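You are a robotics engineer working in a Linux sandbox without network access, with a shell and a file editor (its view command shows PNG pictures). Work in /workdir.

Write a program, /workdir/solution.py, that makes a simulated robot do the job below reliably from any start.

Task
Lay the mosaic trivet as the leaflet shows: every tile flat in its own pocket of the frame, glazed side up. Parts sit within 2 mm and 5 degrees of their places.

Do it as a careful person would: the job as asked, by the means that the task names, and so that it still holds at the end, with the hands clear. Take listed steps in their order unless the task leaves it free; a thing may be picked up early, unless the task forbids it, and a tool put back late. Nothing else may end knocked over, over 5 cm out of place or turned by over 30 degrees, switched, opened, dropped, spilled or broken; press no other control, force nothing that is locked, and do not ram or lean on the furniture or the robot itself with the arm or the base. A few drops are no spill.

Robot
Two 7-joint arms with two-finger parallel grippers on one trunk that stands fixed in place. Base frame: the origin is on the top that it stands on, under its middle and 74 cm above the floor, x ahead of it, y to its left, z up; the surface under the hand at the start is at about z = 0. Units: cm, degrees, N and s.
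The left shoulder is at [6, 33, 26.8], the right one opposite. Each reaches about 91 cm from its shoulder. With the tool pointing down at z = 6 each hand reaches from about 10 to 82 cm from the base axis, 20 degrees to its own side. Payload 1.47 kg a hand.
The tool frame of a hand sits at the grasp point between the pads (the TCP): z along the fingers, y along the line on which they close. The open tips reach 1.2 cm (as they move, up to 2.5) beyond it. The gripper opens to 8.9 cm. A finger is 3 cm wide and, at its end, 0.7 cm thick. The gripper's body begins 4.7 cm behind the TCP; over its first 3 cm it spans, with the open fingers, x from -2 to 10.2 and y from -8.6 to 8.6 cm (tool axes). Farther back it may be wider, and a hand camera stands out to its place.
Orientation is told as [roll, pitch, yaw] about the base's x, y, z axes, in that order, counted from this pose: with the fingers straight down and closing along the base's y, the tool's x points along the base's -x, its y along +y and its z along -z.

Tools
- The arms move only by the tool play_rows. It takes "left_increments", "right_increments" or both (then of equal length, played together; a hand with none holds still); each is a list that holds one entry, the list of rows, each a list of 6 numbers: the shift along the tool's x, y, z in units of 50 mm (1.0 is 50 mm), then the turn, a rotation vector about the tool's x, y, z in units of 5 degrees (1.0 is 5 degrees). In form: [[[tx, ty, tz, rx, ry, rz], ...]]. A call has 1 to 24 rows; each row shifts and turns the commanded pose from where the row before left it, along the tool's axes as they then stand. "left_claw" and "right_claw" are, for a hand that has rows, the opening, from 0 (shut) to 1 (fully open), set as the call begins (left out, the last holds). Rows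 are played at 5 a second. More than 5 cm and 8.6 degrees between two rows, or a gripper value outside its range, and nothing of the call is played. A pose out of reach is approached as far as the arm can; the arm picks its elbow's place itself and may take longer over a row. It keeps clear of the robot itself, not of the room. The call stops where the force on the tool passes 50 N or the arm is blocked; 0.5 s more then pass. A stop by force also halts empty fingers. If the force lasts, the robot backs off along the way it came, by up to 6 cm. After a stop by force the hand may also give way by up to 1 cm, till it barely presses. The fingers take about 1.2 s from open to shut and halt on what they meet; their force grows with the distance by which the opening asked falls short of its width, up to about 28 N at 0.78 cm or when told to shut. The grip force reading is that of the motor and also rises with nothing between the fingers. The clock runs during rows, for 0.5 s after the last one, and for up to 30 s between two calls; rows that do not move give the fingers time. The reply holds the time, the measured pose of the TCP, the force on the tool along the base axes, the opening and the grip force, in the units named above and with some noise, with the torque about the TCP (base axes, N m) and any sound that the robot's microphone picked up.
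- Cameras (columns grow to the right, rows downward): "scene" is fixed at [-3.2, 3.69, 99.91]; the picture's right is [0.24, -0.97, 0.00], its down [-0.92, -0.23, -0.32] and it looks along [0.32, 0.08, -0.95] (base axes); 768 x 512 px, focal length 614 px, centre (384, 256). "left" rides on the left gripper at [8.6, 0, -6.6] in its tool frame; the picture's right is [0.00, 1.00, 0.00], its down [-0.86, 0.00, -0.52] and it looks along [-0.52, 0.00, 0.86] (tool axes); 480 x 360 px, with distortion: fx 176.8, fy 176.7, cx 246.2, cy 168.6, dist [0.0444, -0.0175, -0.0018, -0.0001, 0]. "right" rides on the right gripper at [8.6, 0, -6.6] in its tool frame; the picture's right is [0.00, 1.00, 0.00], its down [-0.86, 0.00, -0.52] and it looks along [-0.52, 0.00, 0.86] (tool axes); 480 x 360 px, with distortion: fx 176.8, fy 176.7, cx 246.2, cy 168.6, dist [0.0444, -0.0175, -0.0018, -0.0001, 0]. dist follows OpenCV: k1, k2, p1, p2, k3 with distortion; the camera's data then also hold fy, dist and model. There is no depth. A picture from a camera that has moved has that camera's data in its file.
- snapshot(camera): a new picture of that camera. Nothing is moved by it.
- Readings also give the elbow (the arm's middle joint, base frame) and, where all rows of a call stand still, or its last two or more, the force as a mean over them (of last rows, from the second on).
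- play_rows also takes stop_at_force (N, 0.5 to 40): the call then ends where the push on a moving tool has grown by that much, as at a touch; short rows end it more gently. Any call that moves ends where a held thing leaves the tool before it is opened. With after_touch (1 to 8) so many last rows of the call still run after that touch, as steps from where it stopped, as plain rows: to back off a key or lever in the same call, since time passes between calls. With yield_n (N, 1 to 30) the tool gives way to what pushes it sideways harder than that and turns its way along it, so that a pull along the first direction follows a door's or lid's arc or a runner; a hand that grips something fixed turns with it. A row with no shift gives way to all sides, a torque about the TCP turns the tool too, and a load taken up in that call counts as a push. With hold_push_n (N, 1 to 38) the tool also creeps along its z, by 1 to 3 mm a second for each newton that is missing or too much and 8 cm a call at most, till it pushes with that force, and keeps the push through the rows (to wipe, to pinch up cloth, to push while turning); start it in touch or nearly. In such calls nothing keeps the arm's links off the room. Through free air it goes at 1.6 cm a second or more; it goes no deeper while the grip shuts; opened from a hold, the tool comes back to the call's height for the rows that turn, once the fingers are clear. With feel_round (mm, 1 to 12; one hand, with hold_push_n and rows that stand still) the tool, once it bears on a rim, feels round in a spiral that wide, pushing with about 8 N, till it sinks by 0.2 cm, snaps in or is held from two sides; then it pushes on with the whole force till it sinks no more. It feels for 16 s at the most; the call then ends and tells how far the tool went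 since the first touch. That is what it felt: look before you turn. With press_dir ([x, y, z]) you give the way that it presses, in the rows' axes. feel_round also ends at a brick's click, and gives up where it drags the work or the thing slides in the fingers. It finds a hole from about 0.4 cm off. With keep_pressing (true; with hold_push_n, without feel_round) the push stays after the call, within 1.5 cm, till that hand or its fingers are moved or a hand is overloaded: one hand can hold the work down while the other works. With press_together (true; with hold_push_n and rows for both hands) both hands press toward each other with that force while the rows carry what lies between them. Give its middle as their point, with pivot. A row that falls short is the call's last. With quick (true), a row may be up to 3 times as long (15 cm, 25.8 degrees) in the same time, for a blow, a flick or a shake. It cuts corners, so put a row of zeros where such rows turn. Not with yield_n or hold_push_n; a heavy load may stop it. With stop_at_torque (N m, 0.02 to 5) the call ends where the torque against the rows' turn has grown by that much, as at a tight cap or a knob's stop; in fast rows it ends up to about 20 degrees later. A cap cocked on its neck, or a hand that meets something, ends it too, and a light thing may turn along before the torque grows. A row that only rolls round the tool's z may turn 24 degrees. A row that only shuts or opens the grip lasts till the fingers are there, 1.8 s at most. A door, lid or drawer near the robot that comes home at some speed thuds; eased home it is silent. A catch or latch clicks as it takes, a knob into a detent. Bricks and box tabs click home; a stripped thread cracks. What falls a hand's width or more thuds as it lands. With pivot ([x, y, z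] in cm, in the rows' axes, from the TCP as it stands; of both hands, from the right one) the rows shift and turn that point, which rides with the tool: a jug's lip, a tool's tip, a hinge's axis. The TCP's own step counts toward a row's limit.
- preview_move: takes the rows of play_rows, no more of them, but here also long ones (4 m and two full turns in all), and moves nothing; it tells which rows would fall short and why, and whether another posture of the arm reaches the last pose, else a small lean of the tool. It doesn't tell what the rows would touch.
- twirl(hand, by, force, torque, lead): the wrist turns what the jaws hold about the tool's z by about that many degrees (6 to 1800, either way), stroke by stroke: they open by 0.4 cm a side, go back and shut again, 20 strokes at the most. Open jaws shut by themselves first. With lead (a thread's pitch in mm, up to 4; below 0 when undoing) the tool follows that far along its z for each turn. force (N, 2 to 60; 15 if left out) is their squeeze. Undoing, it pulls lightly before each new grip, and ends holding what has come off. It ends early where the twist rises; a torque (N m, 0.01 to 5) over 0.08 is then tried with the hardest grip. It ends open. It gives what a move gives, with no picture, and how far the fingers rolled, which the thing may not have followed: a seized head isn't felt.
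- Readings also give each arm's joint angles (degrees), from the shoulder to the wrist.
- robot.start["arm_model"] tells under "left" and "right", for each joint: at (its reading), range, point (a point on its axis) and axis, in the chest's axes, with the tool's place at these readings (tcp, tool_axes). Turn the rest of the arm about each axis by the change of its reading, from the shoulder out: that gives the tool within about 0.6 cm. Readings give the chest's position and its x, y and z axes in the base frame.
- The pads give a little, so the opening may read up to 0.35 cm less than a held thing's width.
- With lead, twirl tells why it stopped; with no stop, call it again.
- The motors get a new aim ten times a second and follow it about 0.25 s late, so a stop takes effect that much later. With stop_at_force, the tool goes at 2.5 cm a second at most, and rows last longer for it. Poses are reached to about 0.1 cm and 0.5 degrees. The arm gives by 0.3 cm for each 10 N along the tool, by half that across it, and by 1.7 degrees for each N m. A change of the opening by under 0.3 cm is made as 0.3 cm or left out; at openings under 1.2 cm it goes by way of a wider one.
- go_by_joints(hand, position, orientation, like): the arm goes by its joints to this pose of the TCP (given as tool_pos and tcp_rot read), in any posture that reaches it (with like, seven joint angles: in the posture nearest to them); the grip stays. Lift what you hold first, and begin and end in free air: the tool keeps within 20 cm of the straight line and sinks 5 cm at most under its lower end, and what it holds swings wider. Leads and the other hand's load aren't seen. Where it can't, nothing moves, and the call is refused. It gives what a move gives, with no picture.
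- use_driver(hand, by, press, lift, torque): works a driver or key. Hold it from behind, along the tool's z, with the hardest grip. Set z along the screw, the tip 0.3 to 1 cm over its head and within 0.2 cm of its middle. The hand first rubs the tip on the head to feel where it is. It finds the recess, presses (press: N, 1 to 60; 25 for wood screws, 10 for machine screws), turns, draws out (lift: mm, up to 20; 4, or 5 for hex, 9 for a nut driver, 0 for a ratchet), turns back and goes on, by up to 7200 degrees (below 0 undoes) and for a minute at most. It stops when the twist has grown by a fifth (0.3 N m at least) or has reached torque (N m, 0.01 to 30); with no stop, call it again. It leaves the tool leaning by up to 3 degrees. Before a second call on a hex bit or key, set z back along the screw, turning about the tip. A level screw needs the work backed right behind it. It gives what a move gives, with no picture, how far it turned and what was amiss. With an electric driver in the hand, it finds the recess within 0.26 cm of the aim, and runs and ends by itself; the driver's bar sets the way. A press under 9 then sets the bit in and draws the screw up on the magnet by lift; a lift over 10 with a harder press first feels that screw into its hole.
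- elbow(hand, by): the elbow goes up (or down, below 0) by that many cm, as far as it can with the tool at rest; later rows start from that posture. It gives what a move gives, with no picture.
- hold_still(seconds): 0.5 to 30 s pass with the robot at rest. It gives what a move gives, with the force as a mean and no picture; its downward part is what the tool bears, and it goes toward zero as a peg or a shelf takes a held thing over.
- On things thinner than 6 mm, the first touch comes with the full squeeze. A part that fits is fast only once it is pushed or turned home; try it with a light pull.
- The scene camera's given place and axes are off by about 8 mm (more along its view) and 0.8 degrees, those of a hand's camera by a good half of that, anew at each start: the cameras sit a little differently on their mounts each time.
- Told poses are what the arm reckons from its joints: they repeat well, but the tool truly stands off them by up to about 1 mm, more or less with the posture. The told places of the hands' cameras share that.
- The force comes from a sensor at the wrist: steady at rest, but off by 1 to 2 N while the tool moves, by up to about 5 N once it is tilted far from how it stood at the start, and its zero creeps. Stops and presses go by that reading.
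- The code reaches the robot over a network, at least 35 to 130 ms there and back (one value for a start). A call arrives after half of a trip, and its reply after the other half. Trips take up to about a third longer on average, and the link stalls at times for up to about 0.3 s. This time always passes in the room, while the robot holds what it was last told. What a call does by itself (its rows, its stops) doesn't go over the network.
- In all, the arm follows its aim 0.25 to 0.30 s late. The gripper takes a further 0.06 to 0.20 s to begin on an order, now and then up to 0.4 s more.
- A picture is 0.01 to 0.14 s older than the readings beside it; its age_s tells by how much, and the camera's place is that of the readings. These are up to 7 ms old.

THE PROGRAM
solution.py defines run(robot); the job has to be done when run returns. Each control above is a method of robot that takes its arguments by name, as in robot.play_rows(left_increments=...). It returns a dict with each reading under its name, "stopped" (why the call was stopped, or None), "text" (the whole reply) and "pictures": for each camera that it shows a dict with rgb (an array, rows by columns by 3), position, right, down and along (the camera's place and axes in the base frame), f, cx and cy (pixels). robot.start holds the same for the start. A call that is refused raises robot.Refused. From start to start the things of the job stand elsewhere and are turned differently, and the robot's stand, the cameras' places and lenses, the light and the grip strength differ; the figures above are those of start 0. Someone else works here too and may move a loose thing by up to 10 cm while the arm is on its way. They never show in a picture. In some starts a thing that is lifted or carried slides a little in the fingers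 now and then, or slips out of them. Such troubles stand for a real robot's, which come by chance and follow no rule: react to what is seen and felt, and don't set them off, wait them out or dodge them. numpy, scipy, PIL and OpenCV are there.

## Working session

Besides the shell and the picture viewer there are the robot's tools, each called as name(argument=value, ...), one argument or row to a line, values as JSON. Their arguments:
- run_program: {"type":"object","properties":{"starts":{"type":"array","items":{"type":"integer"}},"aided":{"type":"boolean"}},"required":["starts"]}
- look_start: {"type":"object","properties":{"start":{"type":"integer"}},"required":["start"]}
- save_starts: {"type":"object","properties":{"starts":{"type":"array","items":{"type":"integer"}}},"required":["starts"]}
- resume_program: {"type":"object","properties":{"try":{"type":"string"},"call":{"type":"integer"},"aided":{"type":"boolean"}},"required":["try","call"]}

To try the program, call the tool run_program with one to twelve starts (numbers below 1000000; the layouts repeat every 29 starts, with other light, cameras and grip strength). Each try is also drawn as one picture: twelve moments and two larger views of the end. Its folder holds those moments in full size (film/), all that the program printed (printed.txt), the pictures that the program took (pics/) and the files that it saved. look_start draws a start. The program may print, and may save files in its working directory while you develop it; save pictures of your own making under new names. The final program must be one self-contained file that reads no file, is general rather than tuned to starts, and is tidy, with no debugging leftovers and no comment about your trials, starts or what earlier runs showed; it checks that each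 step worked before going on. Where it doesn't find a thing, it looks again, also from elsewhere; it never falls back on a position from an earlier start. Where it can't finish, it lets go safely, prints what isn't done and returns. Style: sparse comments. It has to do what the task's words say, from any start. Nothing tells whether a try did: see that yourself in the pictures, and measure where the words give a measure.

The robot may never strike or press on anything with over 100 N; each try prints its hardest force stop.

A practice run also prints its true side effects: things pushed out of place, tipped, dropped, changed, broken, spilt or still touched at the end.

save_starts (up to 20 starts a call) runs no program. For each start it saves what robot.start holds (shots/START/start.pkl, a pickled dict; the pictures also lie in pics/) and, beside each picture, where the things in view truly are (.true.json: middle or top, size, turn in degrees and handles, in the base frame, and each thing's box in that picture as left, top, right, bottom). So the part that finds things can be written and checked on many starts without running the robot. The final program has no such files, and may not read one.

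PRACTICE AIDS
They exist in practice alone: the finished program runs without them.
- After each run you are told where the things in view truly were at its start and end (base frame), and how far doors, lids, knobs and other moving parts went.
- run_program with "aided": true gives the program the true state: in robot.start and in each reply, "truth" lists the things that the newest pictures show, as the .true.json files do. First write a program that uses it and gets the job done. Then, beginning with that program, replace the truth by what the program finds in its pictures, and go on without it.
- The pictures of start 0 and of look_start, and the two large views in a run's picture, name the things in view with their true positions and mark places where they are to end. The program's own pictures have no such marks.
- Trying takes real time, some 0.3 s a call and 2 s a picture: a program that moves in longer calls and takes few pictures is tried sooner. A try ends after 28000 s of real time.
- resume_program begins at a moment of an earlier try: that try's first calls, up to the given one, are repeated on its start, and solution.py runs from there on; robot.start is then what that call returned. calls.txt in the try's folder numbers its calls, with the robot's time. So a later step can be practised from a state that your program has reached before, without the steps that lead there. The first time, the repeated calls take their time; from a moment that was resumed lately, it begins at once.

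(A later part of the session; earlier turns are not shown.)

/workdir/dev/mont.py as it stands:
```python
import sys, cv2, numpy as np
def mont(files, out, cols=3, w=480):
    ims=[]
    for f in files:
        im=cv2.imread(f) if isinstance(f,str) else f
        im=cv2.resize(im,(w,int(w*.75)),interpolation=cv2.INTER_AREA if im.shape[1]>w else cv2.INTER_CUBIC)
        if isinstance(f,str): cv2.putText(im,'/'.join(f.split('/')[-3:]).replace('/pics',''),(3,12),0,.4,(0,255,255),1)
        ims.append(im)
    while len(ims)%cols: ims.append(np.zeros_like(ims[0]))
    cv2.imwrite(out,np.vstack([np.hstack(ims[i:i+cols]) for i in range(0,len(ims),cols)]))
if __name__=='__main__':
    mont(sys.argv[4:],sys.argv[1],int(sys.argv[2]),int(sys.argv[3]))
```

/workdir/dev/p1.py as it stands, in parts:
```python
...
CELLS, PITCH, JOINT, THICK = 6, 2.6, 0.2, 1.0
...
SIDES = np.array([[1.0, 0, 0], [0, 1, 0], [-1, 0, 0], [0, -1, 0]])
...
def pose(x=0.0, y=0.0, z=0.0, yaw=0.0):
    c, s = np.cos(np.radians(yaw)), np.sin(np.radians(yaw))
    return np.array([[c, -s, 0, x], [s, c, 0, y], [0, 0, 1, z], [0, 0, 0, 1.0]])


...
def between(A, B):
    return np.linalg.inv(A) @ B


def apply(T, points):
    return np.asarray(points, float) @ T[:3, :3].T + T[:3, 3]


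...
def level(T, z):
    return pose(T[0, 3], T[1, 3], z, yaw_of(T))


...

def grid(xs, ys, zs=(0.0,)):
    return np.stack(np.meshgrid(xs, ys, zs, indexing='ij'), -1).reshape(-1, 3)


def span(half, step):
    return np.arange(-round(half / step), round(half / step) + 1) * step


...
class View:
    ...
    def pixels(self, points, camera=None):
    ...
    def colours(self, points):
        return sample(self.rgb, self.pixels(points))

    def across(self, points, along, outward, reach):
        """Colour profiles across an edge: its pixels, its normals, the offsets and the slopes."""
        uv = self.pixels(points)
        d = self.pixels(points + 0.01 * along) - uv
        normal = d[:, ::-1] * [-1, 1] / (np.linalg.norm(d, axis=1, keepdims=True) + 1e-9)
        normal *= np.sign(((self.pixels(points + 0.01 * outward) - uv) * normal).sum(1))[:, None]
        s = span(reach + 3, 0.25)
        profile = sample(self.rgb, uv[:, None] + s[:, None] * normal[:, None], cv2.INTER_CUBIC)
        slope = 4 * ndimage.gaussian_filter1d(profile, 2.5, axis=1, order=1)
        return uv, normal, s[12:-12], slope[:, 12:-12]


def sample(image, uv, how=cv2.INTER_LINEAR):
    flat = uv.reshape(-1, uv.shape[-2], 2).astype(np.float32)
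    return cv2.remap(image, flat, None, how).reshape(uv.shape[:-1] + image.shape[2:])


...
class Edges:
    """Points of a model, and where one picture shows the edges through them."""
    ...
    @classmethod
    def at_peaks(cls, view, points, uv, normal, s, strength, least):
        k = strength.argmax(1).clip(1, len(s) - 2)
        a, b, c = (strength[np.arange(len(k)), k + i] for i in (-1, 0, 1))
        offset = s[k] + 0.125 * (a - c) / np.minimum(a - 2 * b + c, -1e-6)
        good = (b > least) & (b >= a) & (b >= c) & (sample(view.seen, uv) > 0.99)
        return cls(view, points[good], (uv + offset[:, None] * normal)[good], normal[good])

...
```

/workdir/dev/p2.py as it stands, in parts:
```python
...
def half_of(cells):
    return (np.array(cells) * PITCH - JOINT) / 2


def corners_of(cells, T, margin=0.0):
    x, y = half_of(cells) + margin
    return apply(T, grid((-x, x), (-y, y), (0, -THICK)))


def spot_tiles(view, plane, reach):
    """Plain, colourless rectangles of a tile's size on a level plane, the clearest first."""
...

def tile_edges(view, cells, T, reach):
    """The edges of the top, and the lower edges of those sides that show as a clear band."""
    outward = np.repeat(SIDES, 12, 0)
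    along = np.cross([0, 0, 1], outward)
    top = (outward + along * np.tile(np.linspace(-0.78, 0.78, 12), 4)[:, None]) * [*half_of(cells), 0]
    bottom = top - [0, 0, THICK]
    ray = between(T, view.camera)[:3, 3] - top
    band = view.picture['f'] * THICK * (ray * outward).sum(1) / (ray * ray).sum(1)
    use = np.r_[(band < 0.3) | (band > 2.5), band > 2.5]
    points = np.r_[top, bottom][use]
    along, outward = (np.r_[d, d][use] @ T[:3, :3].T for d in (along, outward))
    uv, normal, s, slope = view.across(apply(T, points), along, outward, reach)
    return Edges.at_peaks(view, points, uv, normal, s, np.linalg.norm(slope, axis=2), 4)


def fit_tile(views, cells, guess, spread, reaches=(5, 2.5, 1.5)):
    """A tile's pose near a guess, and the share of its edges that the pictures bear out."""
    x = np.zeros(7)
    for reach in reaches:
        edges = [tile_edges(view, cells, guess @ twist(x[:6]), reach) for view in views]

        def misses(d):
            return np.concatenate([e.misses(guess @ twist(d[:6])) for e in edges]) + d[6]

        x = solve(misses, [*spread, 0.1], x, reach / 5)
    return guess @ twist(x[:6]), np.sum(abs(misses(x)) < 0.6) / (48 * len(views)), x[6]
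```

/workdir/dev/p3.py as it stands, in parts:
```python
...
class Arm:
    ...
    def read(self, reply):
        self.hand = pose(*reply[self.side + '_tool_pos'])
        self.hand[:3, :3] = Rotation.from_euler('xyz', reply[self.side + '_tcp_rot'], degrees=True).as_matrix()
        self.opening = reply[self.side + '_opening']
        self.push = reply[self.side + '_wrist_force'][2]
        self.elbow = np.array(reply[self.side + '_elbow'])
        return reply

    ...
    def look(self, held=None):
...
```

run_program(
  starts=[21,28,32,35],
  aided=true,
)

```text
start 21: the program ran to its end; ended at 88 s after 46 calls; force stops 0; side effects: none; picture: runs/010_start21/film.png
truly, at the start (base frame, cm): trivet frame middle [36.0, 10.0, 1.1], turned -90.0 degrees; large black tile middle [42.7, 36.6, 0.9], turned 38.0 degrees; large white tile middle [42.7, -8.3, 0.9], turned -86.0 degrees; large grey tile middle [27.3, 28.3, 0.9], turned -88.0 degrees; large black tile middle [26.4, -22.6, 0.9], turned 104.0 degrees; oblong white tile middle [42.7, 28.3, 0.9], turned -84.0 degrees; oblong black tile middle [40.2, -25.8, 0.9], turned -93.0 degrees; oblong white tile middle [33.1, 34.4, 0.9], turned 170.0 degrees; oblong black tile middle [36.6, -13.8, 0.9], turned 104.0 degrees; oblong white tile middle [27.3, 43.7, 0.9], turned -94.0 degrees; oblong grey tile middle [27.3, -8.3, 0.9], turned -7.0 degrees; small grey tile middle [36.2, 41.2, 0.9], turned 105.0 degrees; small grey tile middle [43.4, -14.7, 0.9], turned -171.0 degrees; small white tile middle [31.7, 43.6, 0.9], turned 138.0 degrees; small grey tile middle [35.0, -8.3, 0.9], turned -97.0 degrees; small black tile middle [35.0, 28.3, 0.9], turned -86.0 degrees
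truly, at the end (base frame, cm): large black tile middle [42.7, 36.6, 0.9], turned 38.0 degrees; large black tile middle [26.4, -22.6, 0.9], turned 104.0 degrees; oblong white tile middle [42.7, 28.3, 0.9], turned -84.0 degrees; oblong black tile middle [40.2, -25.8, 0.9], turned -93.0 degrees; oblong white tile middle [33.1, 34.4, 0.9], turned 170.0 degrees; oblong black tile middle [36.6, -13.8, 0.9], turned 104.0 degrees; oblong white tile middle [27.3, 43.7, 0.9], turned -94.0 degrees; small grey tile middle [36.2, 41.2, 0.9], turned 105.0 degrees; small grey tile middle [43.4, -14.7, 0.9], turned -171.0 degrees; small white tile middle [31.7, 43.6, 0.9], turned 138.0 degrees; small black tile middle [35.0, 28.3, 0.9], turned -86.0 degrees; small grey tile middle [32.8, -19.9, 0.9], turned 20.0 degrees; small white tile middle [29.8, -14.3, 0.9], turned -59.0 degrees; green tile tray middle [35.0, 36.0, 0.6], turned -90.0 degrees
[6] first 0.827418863773346 [34.4 10.8  2.1  0.   0.   0. ]
[8] 0.828800618648529 [34.8 10.4  2.1  0.   0.   0. ] [34.903 10.395  1.837  0.512 -0.139  0.315]
[16] mount [-0.161 -0.106 -0.376  0.188 -0.389 -0.318] [34.536 10.132  2.1    0.     0.     0.371]
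[18] plan 0.75 [-0.    0.    0.01  0.01  0.01  0.02  0.4   0.4   0.4   0.4   0.41  0.43  0.97  0.97  0.99  1.    1.    1.  ] 0.029401226
[18] leaflet [52.395 13.902  0.     0.     0.     2.122] bwwggbgbgwwbwgwbgb
[20] 9 [((2, 1), 10.7, 218), ((1, 1), 8.8, 218), ((2, 1), 7.8, 218), ((1, 1), 5.6, 36), ((1, 1), 4.9, 33), ((2, 1), 4.9, 210), ((2, 2), 4.7, 141), ((2, 2), 4.5, 40), ((1, 1), 3.1, 146)]
[22] (2, 1) (2, 1) 17.996283 [42.673 28.359  1.4    0.     0.    96.   ] [42.724 28.374  1.4    0.     0.    96.504] 1.0 -0.35693405816451246
[24] (2, 2) (2, 2) 2.7214105 [42.45  36.739  1.4    0.     0.    36.   ] [42.732 36.715  1.4   -0.     0.    38.054] 1.0 -0.32096055750613156
[26] (1, 1) (1, 1) 7.321886 [35.973 41.383  1.4    0.     0.    18.   ] [36.218 41.267  1.4   -0.     0.    15.413] 0.9583333333333334 -0.38285976778110364
[29] 0.7266511917114258 [34.536  9.732  2.1    0.     0.     0.   ] [34.832  9.788  1.42  -0.051 -0.151 -0.134]
[35] mount [ 0.032  0.081 -0.78   0.169  0.102 -0.155] [34.48   9.906  2.1    0.     0.     0.071]
[37] plan 0.84 [-0.    0.01  0.02  0.02  0.02  0.03  0.34  0.36  0.38  0.41  0.41  0.45  0.87  0.89  0.91  0.92  0.99  1.  ] 0.039459556
[37] leaflet [52.657 13.651  0.     0.     0.     1.742] bwwggbgbgwwbwgwbgb
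[39] 9 [((1, 1), 9.9, 231), ((2, 1), 5.3, 147), ((2, 2), 5.2, 233), ((1, 1), 4.8, 157), ((1, 1), 4.1, 150), ((2, 1), 3.6, 41), ((1, 1), 3.2, 159), ((2, 1), 2.1, 48), ((2, 2), 2.0, 40)]
[41] (2, 1) (2, 1) 4.6992083 [ 36.544 -13.927   1.4     0.      0.    102.   ] [ 36.635 -13.909   1.4     0.     -0.    103.673] 0.9583333333333334 -0.3720930157293875
[43] (1, 1) (1, 1) 11.591234 [ 43.362 -14.737   1.4     0.      0.     12.   ] [ 43.429 -14.821   1.4     0.     -0.     99.309] 1.0 -0.32945612793913004
[45] (2, 1) (2, 1) 3.00687 [ 40.07  -25.714   1.4     0.      0.     90.   ] [ 40.218 -25.936   1.4    -0.      0.    -92.653] 0.6458333333333334 -0.2486956852553804

start 28: the program ran to its end; ended at 92 s after 46 calls; force stops 0; side effects: none; picture: runs/010_start28/film.png
truly, at the start (base frame, cm): trivet frame middle [38.0, 9.8, 1.1], turned -95.0 degrees; large black tile middle [42.7, 43.7, 0.9], turned -4.0 degrees; large white tile middle [43.7, -10.9, 0.9], turned -92.0 degrees; large grey tile middle [27.3, 28.3, 0.9], turned -88.0 degrees; large black tile middle [26.6, -24.4, 0.9], turned 0.0 degrees; oblong white tile middle [42.7, 28.3, 0.9], turned -84.0 degrees; oblong black tile middle [41.2, -23.8, 0.9], turned -72.0 degrees; oblong white tile middle [33.7, 39.0, 0.9], turned -112.0 degrees; oblong black tile middle [44.5, -17.6, 0.9], turned -147.0 degrees; oblong white tile middle [27.3, 43.7, 0.9], turned -94.0 degrees; oblong grey tile middle [28.4, -9.1, 0.9], turned -13.0 degrees; small grey tile middle [44.9, 35.7, 0.9], turned 32.0 degrees; small grey tile middle [39.2, -18.0, 0.9], turned 91.0 degrees; small white tile middle [34.2, 45.6, 0.9], turned -125.0 degrees; small grey tile middle [36.0, -10.0, 0.9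], turned -103.0 degrees; small black tile middle [35.0, 28.3, 0.9], turned -86.0 degrees
truly, at the end (base frame, cm): trivet frame middle [38.0, 9.8, 1.1], turned -95.0 degrees; large black tile middle [42.7, 43.7, 0.9], turned -4.0 degrees; large white tile middle [43.7, -10.9, 0.9], turned -92.0 degrees; large grey tile middle [27.3, 28.3, 0.9], turned -88.0 degrees; large black tile middle [26.6, -24.4, 0.9], turned 0.0 degrees; oblong white tile middle [42.7, 28.3, 0.9], turned -84.0 degrees; oblong black tile middle [41.2, -23.8, 0.9], turned -72.0 degrees; oblong white tile middle [33.7, 39.0, 0.9], turned -112.0 degrees; oblong black tile middle [44.5, -17.6, 0.9], turned -147.0 degrees; oblong white tile middle [27.3, 43.7, 0.9], turned -94.0 degrees; oblong grey tile middle [28.4, -9.1, 0.9], turned -13.0 degrees; small grey tile middle [44.9, 35.7, 0.9], turned 32.0 degrees; small grey tile middle [39.2, -18.0, 0.9], turned 91.0 degrees; small white tile middle [34.2, 45.6, 0.9], turned -125.0 degrees; small grey tile middle [36.0, -10.0, 0.9], turned -103.0 degrees; small black tile middle [35.0, 28.3, 0.9], turned -86.0 degrees
[6] first 0.5952879190444946 [36.022 10.378  2.1    0.     0.    -6.   ]
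[8] 0.5179577469825745 [36.817 10.294  2.1    0.     0.    -6.   ] [36.872 10.135  1.495 -0.25  -0.254 -5.104]
[16] mount [-0.449  0.118 -0.725  0.276  0.211 -0.074] [36.509  9.826  2.1    0.     0.    -4.935]
[18] plan 0.83 [0.   0.01 0.01 0.01 0.01 0.02 0.41 0.41 0.42 0.42 0.43 0.43 0.98 0.99 1.   1.   1.   1.  ] 0.049127672
[18] leaflet [52.094 14.571  0.     0.     0.     1.271] bwwggbgbgwwbwgwbgb
[20] 9 [((2, 1), 7.0, 221), ((1, 1), 5.5, 222), ((2, 1), 4.9, 222), ((1, 1), 4.7, 38), ((2, 2), 4.2, 152), ((2, 1), 3.2, 220), ((1, 1), 2.9, 37), ((2, 2), 2.6, 44), ((1, 1), 1.9, 162)]
[22] (2, 1) (2, 1) 13.777699 [42.809 28.122  1.4    0.     0.    96.   ] [42.787 28.156  1.4   -0.     0.    96.098] 1.0 -0.16297992119418378
[24] (2, 2) (2, 2) 3.0528128 [42.55  43.557  1.4    0.     0.    84.   ] [42.811 43.56   1.4    0.     0.    85.92 ] 0.6458333333333334 -0.13291861522238171
[26] (1, 1) (1, 1) 4.785904 [44.911 35.573  1.4    0.     0.    30.   ] [44.989 35.59   1.4   -0.     0.    32.028] 0.9375 -0.3475297874675254
[29] 0.48521843552589417 [36.195 10.663  2.1    0.     0.    -6.   ] [36.101 10.42   1.513  0.217  0.353 -5.128]
[35] mount [-0.243  0.473 -0.32  -0.403 -0.106 -0.128] [36.424 10.082  2.1    0.     0.    -5.079]
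[37] plan 0.88 [0.   0.   0.   0.   0.01 0.01 0.34 0.35 0.39 0.4  0.42 0.46 0.88 0.9  0.9  0.93 0.98 1.  ] 0.020739773
[37] leaflet [51.747 14.801  0.     0.     0.     1.634] bwwggbgbgwwbwgwbgb
[39] 9 [((1, 1), 12.3, 202), ((2, 1), 6.7, 136), ((1, 1), 5.5, 147), ((1, 1), 5.4, 143), ((2, 2), 5.2, 212), ((2, 1), 5.1, 37), ((1, 1), 4.7, 138), ((2, 2), 4.4, 31), ((2, 1), 3.9, 41)]
[41] (2, 1) (2, 1) 6.0409155 [ 40.97  -23.599   1.4     0.      0.    108.   ] [ 41.148 -23.718   1.4     0.     -0.    107.666] 0.9583333333333334 -0.44454286478121074
[43] (1, 1) (1, 1) 13.855307 [35.961 -9.972  1.4    0.     0.    78.   ] [35.966 -9.913  1.4    0.     0.    77.026] 1.0 -0.29091208201488944
[45] (2, 1) (2, 1) 6.569019 [ 44.268 -17.544   1.4     0.      0.     30.   ] [ 44.434 -17.555   1.4     0.      0.     32.585] 0.7708333333333334 -0.1990719144845018

start 32: the program ran to its end; ended at 91 s after 49 calls; force stops 0; side effects: none; picture: runs/010_start32/film.png
truly, at the start (base frame, cm): trivet frame middle [36.0, 20.0, 1.1], turned -90.0 degrees; large black tile middle [42.7, 53.7, 0.9], turned -4.0 degrees; large white tile middle [43.1, 0.6, 0.9], turned -92.0 degrees; large grey tile middle [27.3, 38.3, 0.9], turned -88.0 degrees; large black tile middle [28.5, -10.8, 0.9], turned -11.0 degrees; oblong white tile middle [42.7, 38.3, 0.9], turned -84.0 degrees; oblong black tile middle [44.5, -15.4, 0.9], turned 94.0 degrees; oblong white tile middle [32.4, 45.8, 0.9], turned 110.0 degrees; oblong black tile middle [40.4, -5.9, 0.9], turned -10.0 degrees; oblong white tile middle [27.3, 53.7, 0.9], turned -94.0 degrees; oblong grey tile middle [27.8, 2.4, 0.9], turned -13.0 degrees; small grey tile middle [40.5, 46.4, 0.9], turned -170.0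 degrees; small grey tile middle [36.4, -12.1, 0.9], turned 9.0 degrees; small white tile middle [33.6, 56.6, 0.9], turned 98.0 degrees; small grey tile middle [35.5, 1.5, 0.9], turned -103.0 degrees; small black tile middle [35.0, 38.3, 0.9], turned -86.0 degrees
truly, at the end (base frame, cm): trivet frame middle [36.0, 20.0, 1.1], turned -90.0 degrees; large black tile middle [42.7, 53.7, 0.9], turned -4.0 degrees; large white tile middle [43.1, 0.6, 0.9], turned -92.0 degrees; large grey tile middle [27.3, 38.3, 0.9], turned -88.0 degrees; oblong white tile middle [42.7, 38.3, 0.9], turned -84.0 degrees; oblong white tile middle [32.4, 45.8, 0.9], turned 110.0 degrees; oblong white tile middle [27.3, 53.7, 0.9], turned -94.0 degrees; oblong grey tile middle [27.8, 2.4, 0.9], turned -13.0 degrees; small grey tile middle [40.5, 46.4, 0.9], turned -170.0 degrees; small white tile middle [33.6, 56.6, 0.9], turned 98.0 degrees; small grey tile middle [35.5, 1.5, 0.9], turned -103.0 degrees; small black tile middle [35.0, 38.3, 0.9], turned -86.0 degrees; small black tile middle [26.5, 47.0, 0.9], turned -170.0 degrees; green tile tray middle [35.0, 46.0, 0.6], turned -90.0 degrees
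[6] first 0.6899347305297852 [35.2 19.6  2.1  0.   0.   0. ]
[8] 0.7007279396057129 [35.2 19.6  2.1  0.   0.   0. ] [35.278 19.459  2.075 -0.228 -0.322  0.059]
[16] mount [ 0.262 -0.598 -0.474  0.498  0.254  0.211] [34.435 19.96   2.1    0.     0.    -0.012]
[18] plan 0.88 [0.   0.   0.   0.   0.   0.01 0.39 0.41 0.41 0.41 0.41 0.41 0.94 0.98 0.99 0.99 0.99 1.  ] 0.03231985
[18] leaflet [51.768 19.947  0.     0.     0.    -0.341] bwwggbgbgwwbwgwbgb
[20] 9 [((2, 1), 9.3, 255), ((1, 1), 7.9, 46), ((1, 1), 7.9, 255), ((1, 1), 7.1, 45), ((2, 1), 6.9, 255), ((2, 2), 4.9, 183), ((2, 1), 4.5, 255), ((2, 2), 4.0, 52), ((1, 1), 2.1, 184)]
[22] (2, 1) (2, 1) 17.07641 [42.558 38.317  1.4    0.     0.    96.   ] [42.623 38.245  1.4   -0.     0.    96.13 ] 0.6875 -0.21136937097051572
[24] (2, 2) (2, 2) 4.2768283 [42.544 53.473  1.4    0.     0.    84.   ] [42.669 53.599  1.4    0.     0.    85.61 ] 0.6875 -0.14632415603622714
[26] (1, 1) (1, 1) 10.123067 [40.395 46.455  1.4    0.     0.     6.   ] [40.417 46.338  1.4    0.     0.     9.806] 0.7291666666666666 -0.22048018380046855
[30] 0.76849764585495 [34.035 20.36   2.1    0.     0.     0.   ] [33.996 20.575  2.469  0.326  0.133 -0.034]
[36] mount [-0.378  0.214  0.535 -0.02  -0.191  0.038] [34.416 20.074  2.1    0.     0.    -0.197]
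[38] plan 0.78 [0.   0.   0.01 0.01 0.02 0.03 0.35 0.35 0.35 0.35 0.41 0.43 0.91 0.92 0.94 0.98 0.99 1.  ] 0.044388533
[38] leaflet [52.015 20.016  0.     0.     0.     0.415] bwwggbgbgwwbwgwbgb
[40] 9 [((1, 1), 6.4, 211), ((2, 1), 4.2, 140), ((1, 1), 3.5, 133), ((1, 1), 3.4, 141), ((2, 2), 3.4, 216), ((1, 1), 2.8, 137), ((2, 2), 2.6, 34), ((2, 1), 1.9, 38), ((2, 1), 1.3, 38)]
[42] (1, 1) (1, 1) 11.378815 [35.475  1.557  1.4    0.     0.    78.   ] [35.484  1.599  1.4    0.     0.    77.033] 0.9375 -0.11416063271144562
[44] (2, 2) (2, 2) 2.144612 [ 28.24  -10.594   1.4     0.      0.     78.   ] [ 28.481 -10.656   1.4    -0.      0.     79.341] 0.4166666666666667 -0.16040182922092647
[46] (2, 1) (2, 1) 2.4625804 [ 40.281  -5.844   1.4     0.      0.    168.   ] [ 40.337  -5.768   1.4     0.     -0.    170.457] 0.5416666666666666 -0.14012214984841417
[48] (2, 1) (2, 1) 4.0445323 [ 44.556 -15.286   1.4     0.      0.     90.   ] [ 44.55  -15.389   1.4     0.      0.     93.338] 0.6041666666666666 -0.2663304152767774

start 35: the program ran to its end; ended at 96 s after 48 calls; force stops 0; side effects: none; picture: runs/010_start35/film.png
truly, at the start (base frame, cm): trivet frame middle [36.0, 10.0, 1.1], turned -90.0 degrees; large black tile middle [42.7, 43.7, 0.9], turned -4.0 degrees; large white tile middle [43.2, -10.0, 0.9], turned -89.0 degrees; large grey tile middle [27.3, 28.3, 0.9], turned -88.0 degrees; large black tile middle [30.7, -24.3, 0.9], turned 32.0 degrees; oblong white tile middle [42.7, 28.3, 0.9], turned -84.0 degrees; oblong black tile middle [40.8, -19.1, 0.9], turned -125.0 degrees; oblong white tile middle [35.0, 36.0, 0.9], turned -3.0 degrees; oblong black tile middle [35.1, -17.2, 0.9], turned -99.0 degrees; oblong white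 tile middle [27.3, 43.7, 0.9], turned -94.0 degrees; oblong grey tile middle [27.8, -9.2, 0.9], turned -10.0 degrees; small grey tile middle [45.1, 35.2, 0.9], turned 154.0 degrees; small grey tile middle [46.6, -17.1, 0.9], turned -97.0 degrees; small white tile middle [32.1, 43.2, 0.9], turned 70.0 degrees; small grey tile middle [35.5, -9.6, 0.9], turned -100.0 degrees; small black tile middle [35.0, 28.3, 0.9], turned -86.0 degrees
truly, at the end (base frame, cm): trivet frame middle [36.0, 10.0, 1.1], turned -90.0 degrees; large black tile middle [42.7, 43.7, 0.9], turned -4.0 degrees; large white tile middle [43.2, -10.0, 0.9], turned -89.0 degrees; large grey tile middle [27.3, 28.3, 0.9], turned -88.0 degrees; large black tile middle [30.7, -24.3, 0.9], turned 32.0 degrees; oblong white tile middle [42.7, 28.3, 0.9], turned -84.0 degrees; oblong black tile middle [40.8, -19.1, 0.9], turned -125.0 degrees; oblong white tile middle [35.0, 36.0, 0.9], turned -3.0 degrees; oblong black tile middle [35.1, -17.2, 0.9], turned -99.0 degrees; oblong white tile middle [27.3, 43.7, 0.9], turned -94.0 degrees; oblong grey tile middle [27.8, -9.2, 0.9], turned -10.0 degrees; small grey tile middle [45.1, 35.2, 0.9], turned 154.0 degrees; small grey tile middle [46.6, -17.1, 0.9], turned -97.0 degrees; small white tile middle [32.1, 43.2, 0.9], turned 70.0 degrees; small grey tile middle [35.5, -9.6, 0.9], turned -100.0 degrees; small black tile middle [35.0, 28.3, 0.9], turned -86.0 degrees
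[6] first 0.6769284009933472 [33.6 10.   2.1  0.   0.   0. ]
[8] 0.6055516004562378 [34.  10.   2.1  0.   0.   0. ] [34.427  9.737  1.609  0.288  0.085  0.059]
[16] mount [ 0.293  0.226 -0.427 -0.089 -0.288 -0.114] [34.503  9.917  2.1    0.     0.    -0.014]
[18] plan 0.82 [-0.    0.01  0.01  0.01  0.02  0.03  0.4   0.4   0.4   0.41  0.41  0.43  0.96  0.98  0.99  0.99  1.    1.  ] 0.054487433
[18] leaflet [52.99   8.798  0.     0.     0.     0.077] bwwggbgbgwwbwgwbgb
[20] 9 [((2, 1), 7.3, 225), ((1, 1), 6.1, 226), ((2, 1), 4.4, 229), ((1, 1), 4.3, 40), ((2, 2), 4.0, 152), ((1, 1), 3.4, 36), ((2, 1), 2.9, 227), ((2, 2), 2.2, 46), ((1, 1), 1.5, 164)]
[22] (2, 1) (2, 1) 16.753313 [42.64  28.145  1.4    0.     0.    96.   ] [42.73  28.22   1.4    0.     0.    96.052] 1.0 -0.12560032123433085
[24] (2, 2) (2, 2) 4.2510138 [42.47  43.315  1.4    0.     0.    84.   ] [42.783 43.555  1.4    0.     0.    85.69 ] 0.625 -0.13191653987046065
[26] (1, 1) (1, 1) 8.866315 [44.997 35.113  1.4    0.     0.    60.   ] [45.165 35.084  1.4    0.     0.    64.1  ] 0.9791666666666666 -0.22336728145258458
[29] 0.604752779006958 [34.103  9.517  2.1    0.     0.     0.   ] [34.429  9.866  2.528 -0.018  0.196  0.037]
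[35] mount [ 0.005 -0.386  0.287 -0.185  0.182 -0.   ] [34.334  9.97   2.1    0.     0.     0.086]
[37] plan 0.84 [-0.    0.    0.01  0.01  0.02  0.02  0.34  0.37  0.38  0.41  0.42  0.44  0.86  0.89  0.9   0.93  0.99  1.  ] 0.03314727
[37] leaflet [52.752  8.896  0.     0.     0.    -0.344] bwwggbgbgwwbwgwbgb
[39] 9 [((1, 1), 8.8, 220), ((2, 1), 5.5, 141), ((2, 2), 4.2, 221), ((2, 1), 3.5, 41), ((1, 1), 3.4, 158), ((1, 1), 3.4, 143), ((2, 1), 3.0, 44), ((1, 1), 2.9, 159), ((2, 2), 2.3, 39)]
[41] (1, 1) (1, 1) 12.733579 [35.304 -9.591  1.4    0.     0.    78.   ] [35.385 -9.589  1.4    0.     0.    80.57 ] 1.0 -0.22047495662285482
[43] (2, 1) (2, 1) 3.668813 [ 40.414 -19.162   1.4     0.      0.     54.   ] [ 40.49  -19.095   1.4    -0.     -0.     54.552] 0.4166666666666667 0.006014837920116836
[45] (1, 1) (1, 1) 15.536602 [ 46.371 -17.164   1.4     0.      0.     84.   ] [ 46.47  -17.193   1.4     0.     -0.     83.561] 1.0 -0.21890914843934628
[47] (2, 2) (2, 2) 5.1569824 [ 30.404 -24.303   1.4     0.      0.     30.   ] [ 30.544 -24.404   1.4     0.      0.     32.035] 0.5208333333333334 -0.23266650541682665
```

```bash
cd /workdir && cat > dev/off.py <<'E'
import pickle, glob, json, sys, os, cv2, numpy as np
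sys.path.insert(0,'/workdir/dev')
from mont import mont
np.set_printoptions(suppress=True, linewidth=200, precision=3, legacy='1.25')
exec(open('/workdir/dev/p1.py').read()+open('/workdir/dev/p2.py').read()+open('/workdir/dev/p3.py').read())
def load(run):
    """list of views (with .hand .opening .side .call .truth .file), mounts, log"""
    start, log = pickle.load(open(f'/workdir/runs/{run}/log.pkl','rb'))
    files=sorted([f for f in glob.glob(f'/workdir/runs/{run}/pics/*.png') if '/000_' not in f], key=lambda f:int(os.path.basename(f).split('_')[0]))
    mounts={e[1]:e[2] for e in log if e[0]=='mount'}
    views=[]; last=start; k=0; n=0
    for name,kw,r in log:
        if not isinstance(kw,dict): continue
        n+=1
        if not isinstance(r,dict): continue
        if 'left_tool_pos' in r: last=r
        if name=='snapshot':
            side=kw['camera']; f=files[k]; k+=1
            if side=='scene': continue
            class Rb:
                def snapshot(s,camera): return {'pictures':{side:{**r['pictures'][side],'rgb':cv2.imread(f)[...,::-1]}}}
            Rb.start=start
            a=Arm(Rb(),side); a.read(last)
            if side in mounts: a.mount=mounts[side][0]
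            v=a.look(); v.hand=a.hand; v.opening=a.opening; v.side=side; v.call=n; v.truth=r.get('truth'); v.file=f
            views.append(v)
    return views,mounts,log
def crop(v,T,half=70,k=4,gamma=0.6,cells=None,edges=None):
    c=v.pixels(T[:3,3]); M=np.array([[k,0,k*(half-c[0])],[0,k,k*(half*.75-c[1])]])
    im=255*(v.rgb[...,::-1]/255)**gamma; im[...,2]+=25*(1-v.seen)
    im=cv2.warpAffine(im.clip(0,255).astype(np.uint8),M,(2*half*k,int(1.5*half*k)),flags=cv2.INTER_CUBIC)
    P=lambda uv: tuple(int(x*16) for x in M@[*uv,1])
    if cells:
        for p in v.pixels(corners_of(cells,T)): cv2.circle(im,P(p),24,(0,255,255),-1,cv2.LINE_AA,4)
    if edges is not None:
        for p in edges.uv: cv2.circle(im,P(p),20,(0,0,255),-1,cv2.LINE_AA,4)
    return im
E
cat > /tmp/t.py <<'E'
exec(open('/workdir/dev/off.py').read())
ims=[]
for run in ('010_start32','010_start35'):
    V,M,log=load(run)
    for v in V:
        if abs(v.hand[2,3]-6.8)<.3:
            t=spot_tiles(v,level(v.hand,1.4)@pose(-7.9),2)[0]
            T,q,g=fit_tile([v],t.cells,t.pose,[1,1,.001,.001,.001,10])
            if q<.8: ims.append(crop(v,T,cells=t.cells,edges=tile_edges(v,t.cells,T,1.5)))
mont(ims[:12],'/workdir/v/m.png',4,420)
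print(V[-1].truth[:2])
E
python /tmp/t.py
```

```text
[{'name': 'trivet frame', 'centre': [36.0, 10.0, 1.1], 'size': [18.8, 21.8, 2.1], 'yaw': -90.0, 'tilt': 0, 'foot_top_z': [0.0, 2.1]}, {'name': 'large black tile', 'centre': [42.7, 43.7, 0.9], 'size': [5.0, 5.0, 1.0], 'yaw': -4.0, 'tilt': 0, 'foot_top_z': [0.4, 1.4]}]
```

View /workdir/v/m.png

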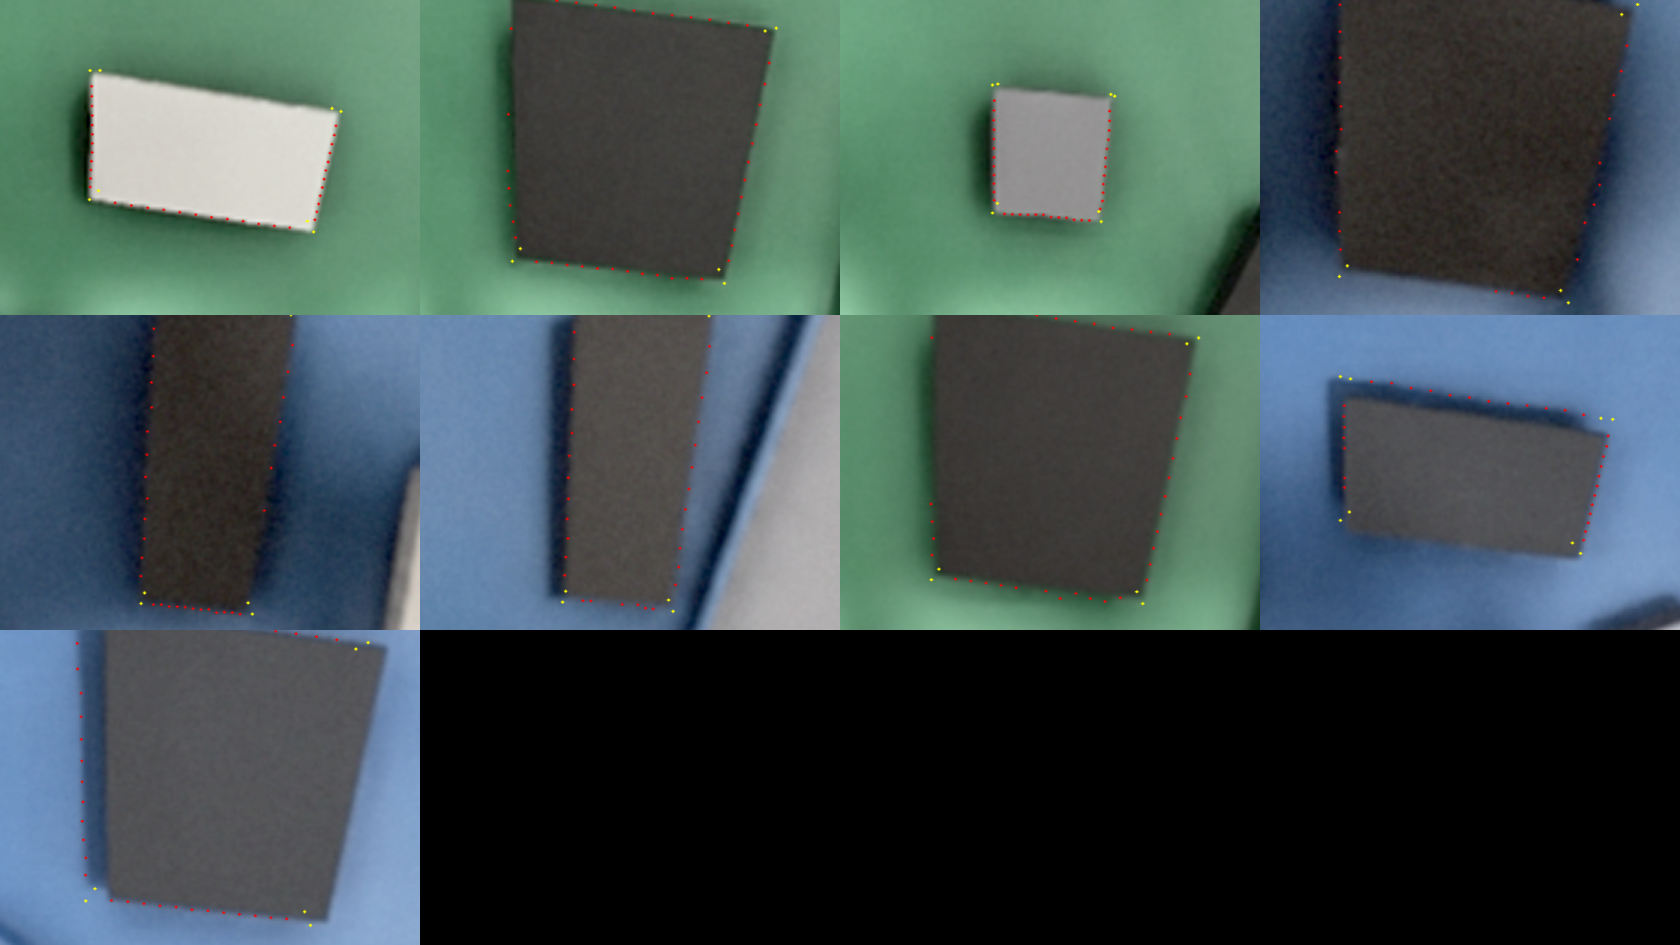

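```bash
cd /workdir && python - <<'E'
s=open('dev/p1.py').read()
old=s[s.index("    def across("):s.index("def sample(")]
new='''    def across(self, points, along, outward, reach):
        """Cuts across an edge: pixels, normals, offsets, and the colours with their slopes there."""
        uv = self.pixels(points)
        tangent = unit(self.pixels(points + 0.01 * along) - uv)
        normal = tangent[:, ::-1] * [-1, 1]
        normal *= np.sign(((self.pixels(points + 0.01 * outward) - uv) * normal).sum(1))[:, None]
        s = span(reach + 3, 0.25)
        cuts = uv[:, None] + s[:, None] * normal[:, None]
        colour = np.mean([sample(self.rgb, cuts + k * tangent[:, None], cv2.INTER_CUBIC) for k in span(2, 1)], 0)
        slope = 4 * ndimage.gaussian_filter1d(colour, 2.5, axis=1, order=1)
        return uv, normal, s[12:-12], colour, slope[:, 12:-12]


'''
s=s.replace(old,new).replace("uv, normal, s, slope = view","uv, normal, s, _, slope = view")
s=s.replace("def grid(",'''def unit(v):
    return v / (np.linalg.norm(v, axis=-1, keepdims=True) + 1e-9)


def grid(''')
s=s.replace('''s, strength, least):
        k = strength.argmax(1).clip(1, len(s) - 2)
''','''s, strength, least, trust=1.0):
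        peaks = strength * (strength == ndimage.maximum_filter1d(strength, 3, axis=1))
        k = (peaks * trust).argmax(1).clip(1, len(s) - 2)
''')
open('dev/p1.py','w').write(s)
s=open('dev/p2.py').read()
old=s[s.index("def tile_edges("):s.index("def fit_tile(")]
new='''def tile_edges(view, cells, T, reach):
    """The edges of the top, and the lower edges of those sides that show as a clear band."""
    outward = np.repeat(SIDES, 12, 0)
    along = np.cross([0, 0, 1], outward)
    top = (outward + along * np.tile(np.linspace(-0.72, 0.72, 12), 4)[:, None]) * [*half_of(cells), 0]
    ray = between(T, view.camera)[:3, 3] - top
    band = view.picture['f'] * THICK * (ray * outward).sum(1) / (ray * ray).sum(1)
    use = np.r_[(band < 0.5) | (band > 2.5), band > 2.5]
    points = np.r_[top, top - [0, 0, THICK]][use]
    own = view.colours(apply(T, np.r_[top - 0.5 * outward, top - [0, 0, 0.55]][use]))[:, None]
    along, outward = (np.r_[d, d][use] @ T[:3, :3].T for d in (along, outward))
    uv, normal, s, colour, slope = view.across(apply(T, points), along, outward, reach)
    # A shadow only dims the ground's colour, and the tile's own colour does not border on it.
    ground = unit(colour[:, -16:].mean(1, keepdims=True))
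    slope = slope - SH * ground * (slope * ground).sum(2, keepdims=True)
    stray = np.linalg.norm(colour[:, 3:-21] - own, axis=2) / (8 + 0.15 * np.linalg.norm(own, axis=2))
    return Edges.at_peaks(view, points, uv, normal, s, np.linalg.norm(slope, axis=2), 1.2, 1 / (1 + stray ** 4))


SH = 0.8
'''
s=s.replace(old,new)
open('dev/p2.py','w').write(s)
E
cat > /tmp/t.py <<'E'
exec(open('/workdir/dev/off.py').read())
ims=[]
for run in ('010_start21','010_start28','010_start32','010_start35'):
    V,M,log=load(run)
    for v in V:
        if abs(v.hand[2,3]-6.8)<.3:
            t=spot_tiles(v,level(v.hand,1.4)@pose(-7.9),2)[0]
            fr=[x for x in V[0].truth if 'frame' in x['name']][0]
            F=pose(*fr['centre'][:2],2.1,fr['yaw']+90)@pose(-1.5)
            tr=min(v.truth,key=lambda x:np.hypot(*(x['centre'][:2]-t.pose[:2,3])))
            out=[]
            for SH in (0,.6,.85):
                T,q,g=fit_tile([v],t.cells,t.pose,[1,1,.001,.001,.001,10],(7,3,1.5))
                out+=[np.r_[(F@between(M[v.side][1],T))[:2,3]-tr['centre'][:2],q,g].round(2)]
            print(v.side,tr['name'][:12],*out)
            if q<.9: ims.append(crop(v,T,cells=t.cells,edges=tile_edges(v,t.cells,T,1.5)))
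mont(ims[:12],'/workdir/v/m.png',4,420)
E
python /tmp/t.py
```

```text
left oblong white [ 0.11 -0.11  1.   -0.38] [ 0.11 -0.11  1.   -0.38] [ 0.11 -0.11  1.   -0.37]
left large black  [ 0.16 -0.07  1.   -0.34] [ 0.17 -0.07  1.   -0.34] [ 0.19 -0.05  0.48 -0.31]
left small grey t [ 0.18 -0.08  1.   -0.41] [ 0.18 -0.08  1.   -0.4 ] [ 0.18 -0.08  1.   -0.39]
right oblong black [ 0.02 -0.02  0.94 -0.39] [ 0.02 -0.02  0.96 -0.39] [ 0.05 -0.07  0.5  -0.21]
right small grey t [ 0.02 -0.04  1.   -0.34] [ 0.02 -0.04  1.   -0.33] [ 0.02 -0.03  1.   -0.31]
right oblong black [ 0.   -0.04  0.83 -0.37] [-0.   -0.04  0.94 -0.41] [ 0.01 -0.04  0.67 -0.34]
left oblong white [ 0.1  -0.05  1.   -0.16] [ 0.1  -0.05  1.   -0.14] [ 0.1  -0.05  1.   -0.11]
left large black  [ 0.14 -0.04  0.67 -0.18] [ 0.14 -0.02  0.73 -0.33] [ 0.14 -0.02  0.56 -0.33]
left small grey t [ 0.11 -0.02  0.98 -0.37] [ 0.11 -0.02  0.98 -0.35] [ 0.11 -0.02  1.   -0.31]
right oblong black [ 0.07 -0.06  0.98 -0.46] [ 0.07 -0.06  1.   -0.45] [ 0.1  -0.13  0.42 -0.19]
right small grey t [ 0.08 -0.07  1.   -0.31] [ 0.08 -0.07  1.   -0.3 ] [ 0.08 -0.07  1.   -0.3 ]
right oblong black [ 0.09 -0.07  1.   -0.37] [ 0.09 -0.07  1.   -0.38] [ 0.11 -0.1   0.4  -0.24]
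left oblong white [-0.01 -0.01  1.   -0.28] [-0.01 -0.01  1.   -0.27] [-0.01 -0.01  1.   -0.26]
left large black  [ 0.03 -0.05  0.73 -0.2 ] [ 0.02 -0.03  0.79 -0.33] [ 0.01 -0.02  0.5  -0.31]
left small grey t [ 0.   -0.02  0.94 -0.36] [ 0.   -0.02  0.96 -0.34] [-0.   -0.02  1.   -0.33]
right small grey t [ 0.13  0.03  1.   -0.13] [ 0.13  0.03  1.   -0.1 ] [ 0.13  0.03  1.   -0.08]
right large black  [ 0.2   0.05  0.62 -0.1 ] [ 0.19  0.04  0.58 -0.15] [ 0.19  0.04  0.56 -0.15]
right oblong black [ 0.14  0.07  0.5  -0.25] [ 0.14  0.06  0.5  -0.28] [ 0.15  0.06  0.54 -0.19]
right oblong black [ 0.25 -0.02  0.77 -0.4 ] [ 0.25 -0.02  0.75 -0.42] [ 0.25 -0.06  0.52 -0.27]
left oblong white [ 0.02  0.    1.   -0.14] [ 0.02  0.01  1.   -0.11] [ 0.02  0.01  1.   -0.07]
left large black  [ 0.07 -0.06  0.77 -0.17] [ 0.06 -0.03  0.75 -0.36] [ 0.07 -0.01  0.23 -0.28]
left small grey t [ 0.05 -0.03  1.   -0.23] [ 0.05 -0.03  1.   -0.19] [ 0.05 -0.03  1.   -0.15]
right small grey t [ 0.02  0.04  1.   -0.22] [ 0.02  0.04  1.   -0.21] [ 0.02  0.04  1.   -0.21]
right oblong black [ 0.03 -0.08  0.85 -0.43] [ 0.03 -0.08  0.9  -0.42] [ 0.03 -0.08  0.81 -0.35]
right small grey t [-0.   -0.08  1.   -0.22] [-0.01 -0.08  1.   -0.2 ] [-0.01 -0.08  1.   -0.19]
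right large black  [-0.02 -0.04  0.77 -0.44] [-0.02 -0.04  0.77 -0.45] [ 0.02 -0.11  0.29 -0.17]
```

```bash
cd /workdir && cat > /tmp/t.py <<'E'
exec(open('/workdir/dev/off.py').read())
import matplotlib; matplotlib.use('Agg'); import matplotlib.pyplot as plt
fig,ax=plt.subplots(6,4,figsize=(16,14)); k=0
SH=.5
for run in ('010_start21','010_start32','010_start35'):
    V,M,log=load(run)
    for v in V[-2:] if run!='010_start21' else [V[-3],V[9]]:
        t=spot_tiles(v,level(v.hand,1.4)@pose(-7.9),2)[0]
        T,q,g=fit_tile([v],t.cells,t.pose,[1,1,.001,.001,.001,10],(7,3,1.5))
        for i,o in enumerate(SIDES):
            a=np.cross([0,0,1],o); P=(o+a*np.linspace(-.7,.7,12)[:,None])*[*half_of(t.cells),0]
            uv,n,s,c,sl=v.across(apply(T,P),T[:3,:3]@a,T[:3,:3]@o,5)
            for ch,col in enumerate('rgb'): ax[k,i].plot(span(8,.25),c.mean(0)[:,ch],col)
            ax[k,i].grid(); ax[k,i].set_title(f'{run} {uv.mean(0).round()} n{n.mean(0).round(1)}',fontsize=9)
        k+=1
plt.tight_layout(); plt.savefig('/workdir/v/m.png',dpi=80)
E
python /tmp/t.py
```

```text
Traceback (most recent call last):
  File "/tmp/t.py", line 2, in <module>
    import matplotlib; matplotlib.use('Agg'); import matplotlib.pyplot as plt
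    ^^^^^^^^^^^^^^^^^
ModuleNotFoundError: No module named 'matplotlib'
```

View /workdir/v/m.png

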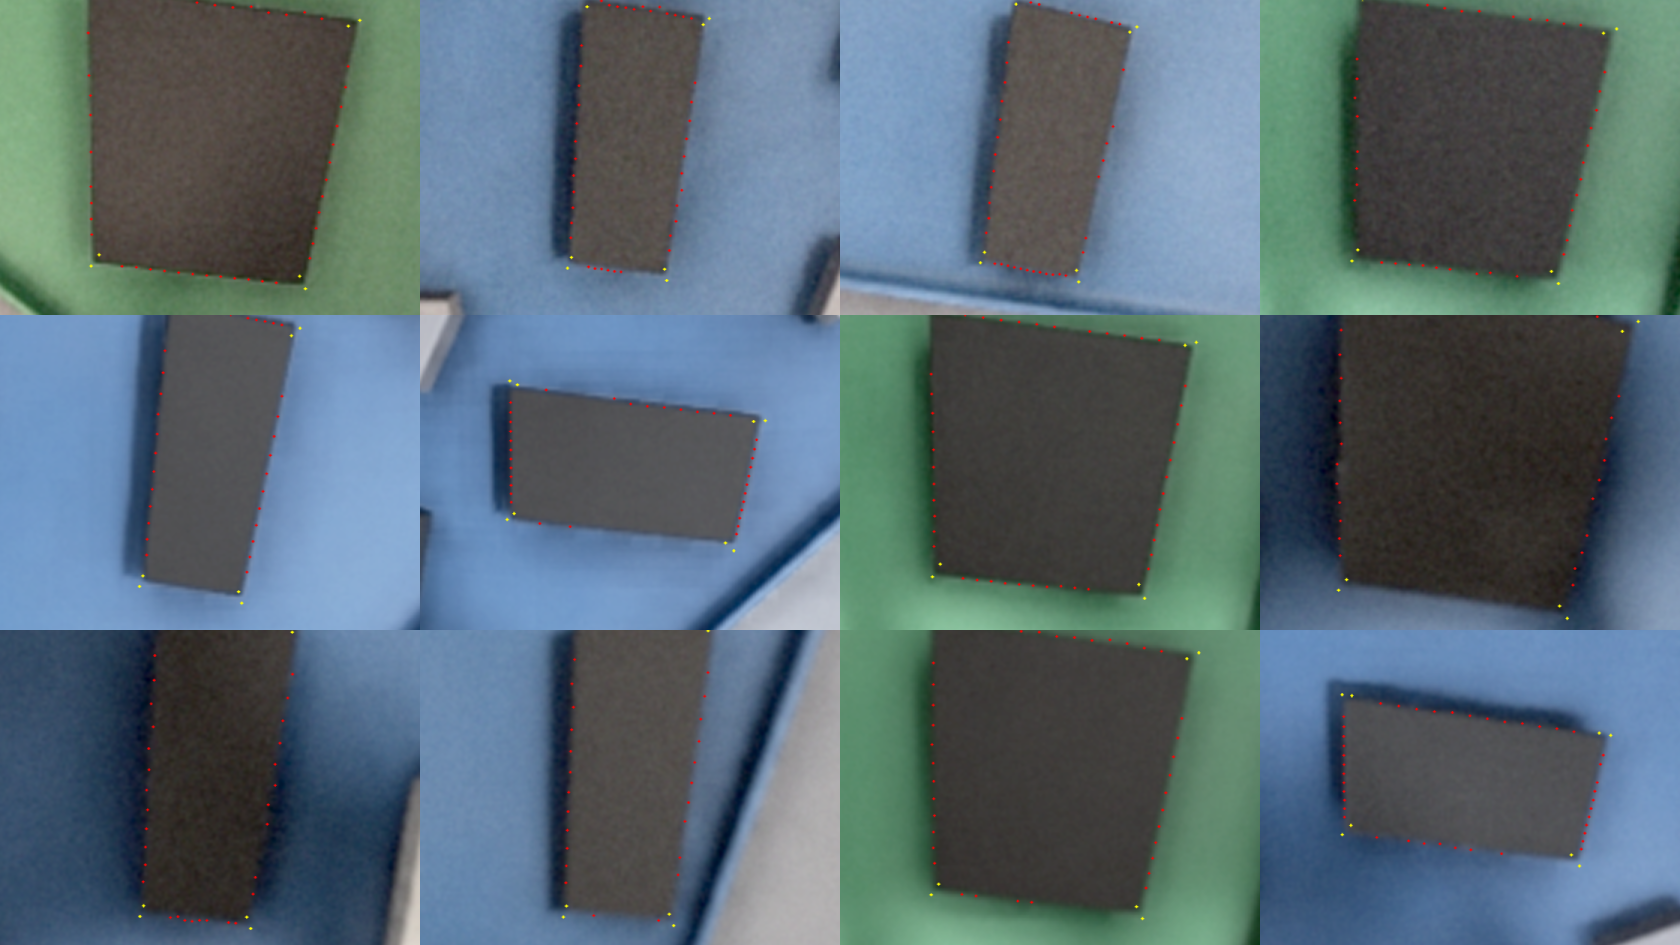

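```bash
cd /workdir && cat > /tmp/t.py <<'E'
exec(open('/workdir/dev/off.py').read())
SH=.5
for run,k in (('010_start21',-3),('010_start32',-2),('010_start35',9)):
    V,M,log=load(run); v=V[k]
    t=spot_tiles(v,level(v.hand,1.4)@pose(-7.9),2)[0]
    T,q,g=fit_tile([v],t.cells,t.pose,[1,1,.001,.001,.001,10],(7,3,1.5))
    for i,o in enumerate(SIDES[:3]):
        a=np.cross([0,0,1],o); P=(o+a*np.linspace(-.7,.7,12)[:,None])*[*half_of(t.cells),0]
        uv,n,s,c,sl=v.across(apply(T,P),T[:3,:3]@a,T[:3,:3]@o,3)
        print(run,uv.mean(0).round(),n.mean(0).round(1)); print(c.mean(0)[::4].T.round().astype(int))
E
python /tmp/t.py
```

```text
010_start21 [252.  29.] [ 0.1 -1. ]
[[39 39 39 38 31 31 42 44 44 44 45 49 51]
 [35 35 34 33 30 36 53 60 62 63 65 68 71]
 [31 31 31 31 30 43 69 81 85 88 90 95 98]]
010_start21 [228.  76.] [-1.  -0.1]
[[40 40 40 40 38 28 13  6  8  9  9 11 20]
 [36 36 36 36 35 26 15 11 15 17 18 22 34]
 [32 33 33 33 33 28 22 23 29 31 33 39 55]]
010_start21 [243. 118.] [-0.1  1. ]
[[ 42  42  41  40  37  44  53  50  49  49  51  53  55]
 [ 38  36  36  36  37  50  68  71  72  73  74  77  80]
 [ 35  34  33  34  41  64  91  99 101 103 105 109 112]]
010_start32 [248. 113.] [-0.1  1. ]
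[[15 14 14 14 14 18 23 24 25 26 28 30 34]
 [13 12 12 13 16 24 33 37 39 41 45 47 51]
 [11 10 11 13 21 34 48 56 61 64 68 72 77]]
010_start32 [274.  69.] [1.  0.2]
[[17 17 17 17 15 13 10  7  7  7  8  9 11]
 [14 14 15 14 14 14 13 13 14 16 18 20 23]
 [12 12 13 13 15 18 21 25 28 31 33 37 40]]
010_start32 [259.   8.] [ 0.1 -1. ]
[[20 20 20 18 15 12  9  7  8  8 11 15 19]
 [17 18 17 16 15 14 14 15 17 20 25 30 36]
 [15 15 16 16 17 20 24 29 33 37 43 51 60]]
010_start35 [286.  83.] [1.  0.2]
[[26 26 26 25 24 27 33 38 39 39 40 42 44]
 [24 24 24 25 28 37 52 63 68 70 72 75 78]
 [23 23 23 23 23 29 38 45 48 49 50 52 54]]
010_start35 [252.  28.] [ 0.1 -1. ]
[[26 26 26 25 23 25 30 33 34 34 35 37 38]
 [25 24 25 25 27 36 48 58 62 64 67 69 72]
 [23 23 23 22 22 27 35 40 42 43 45 47 48]]
010_start35 [207.  73.] [-1.  0.]
[[21 21 21 19 16 13 12 12 14 17 22 27 31]
 [20 20 20 20 21 23 29 35 40 46 54 62 68]
 [18 18 18 17 15 14 16 19 22 26 32 38 43]]
```

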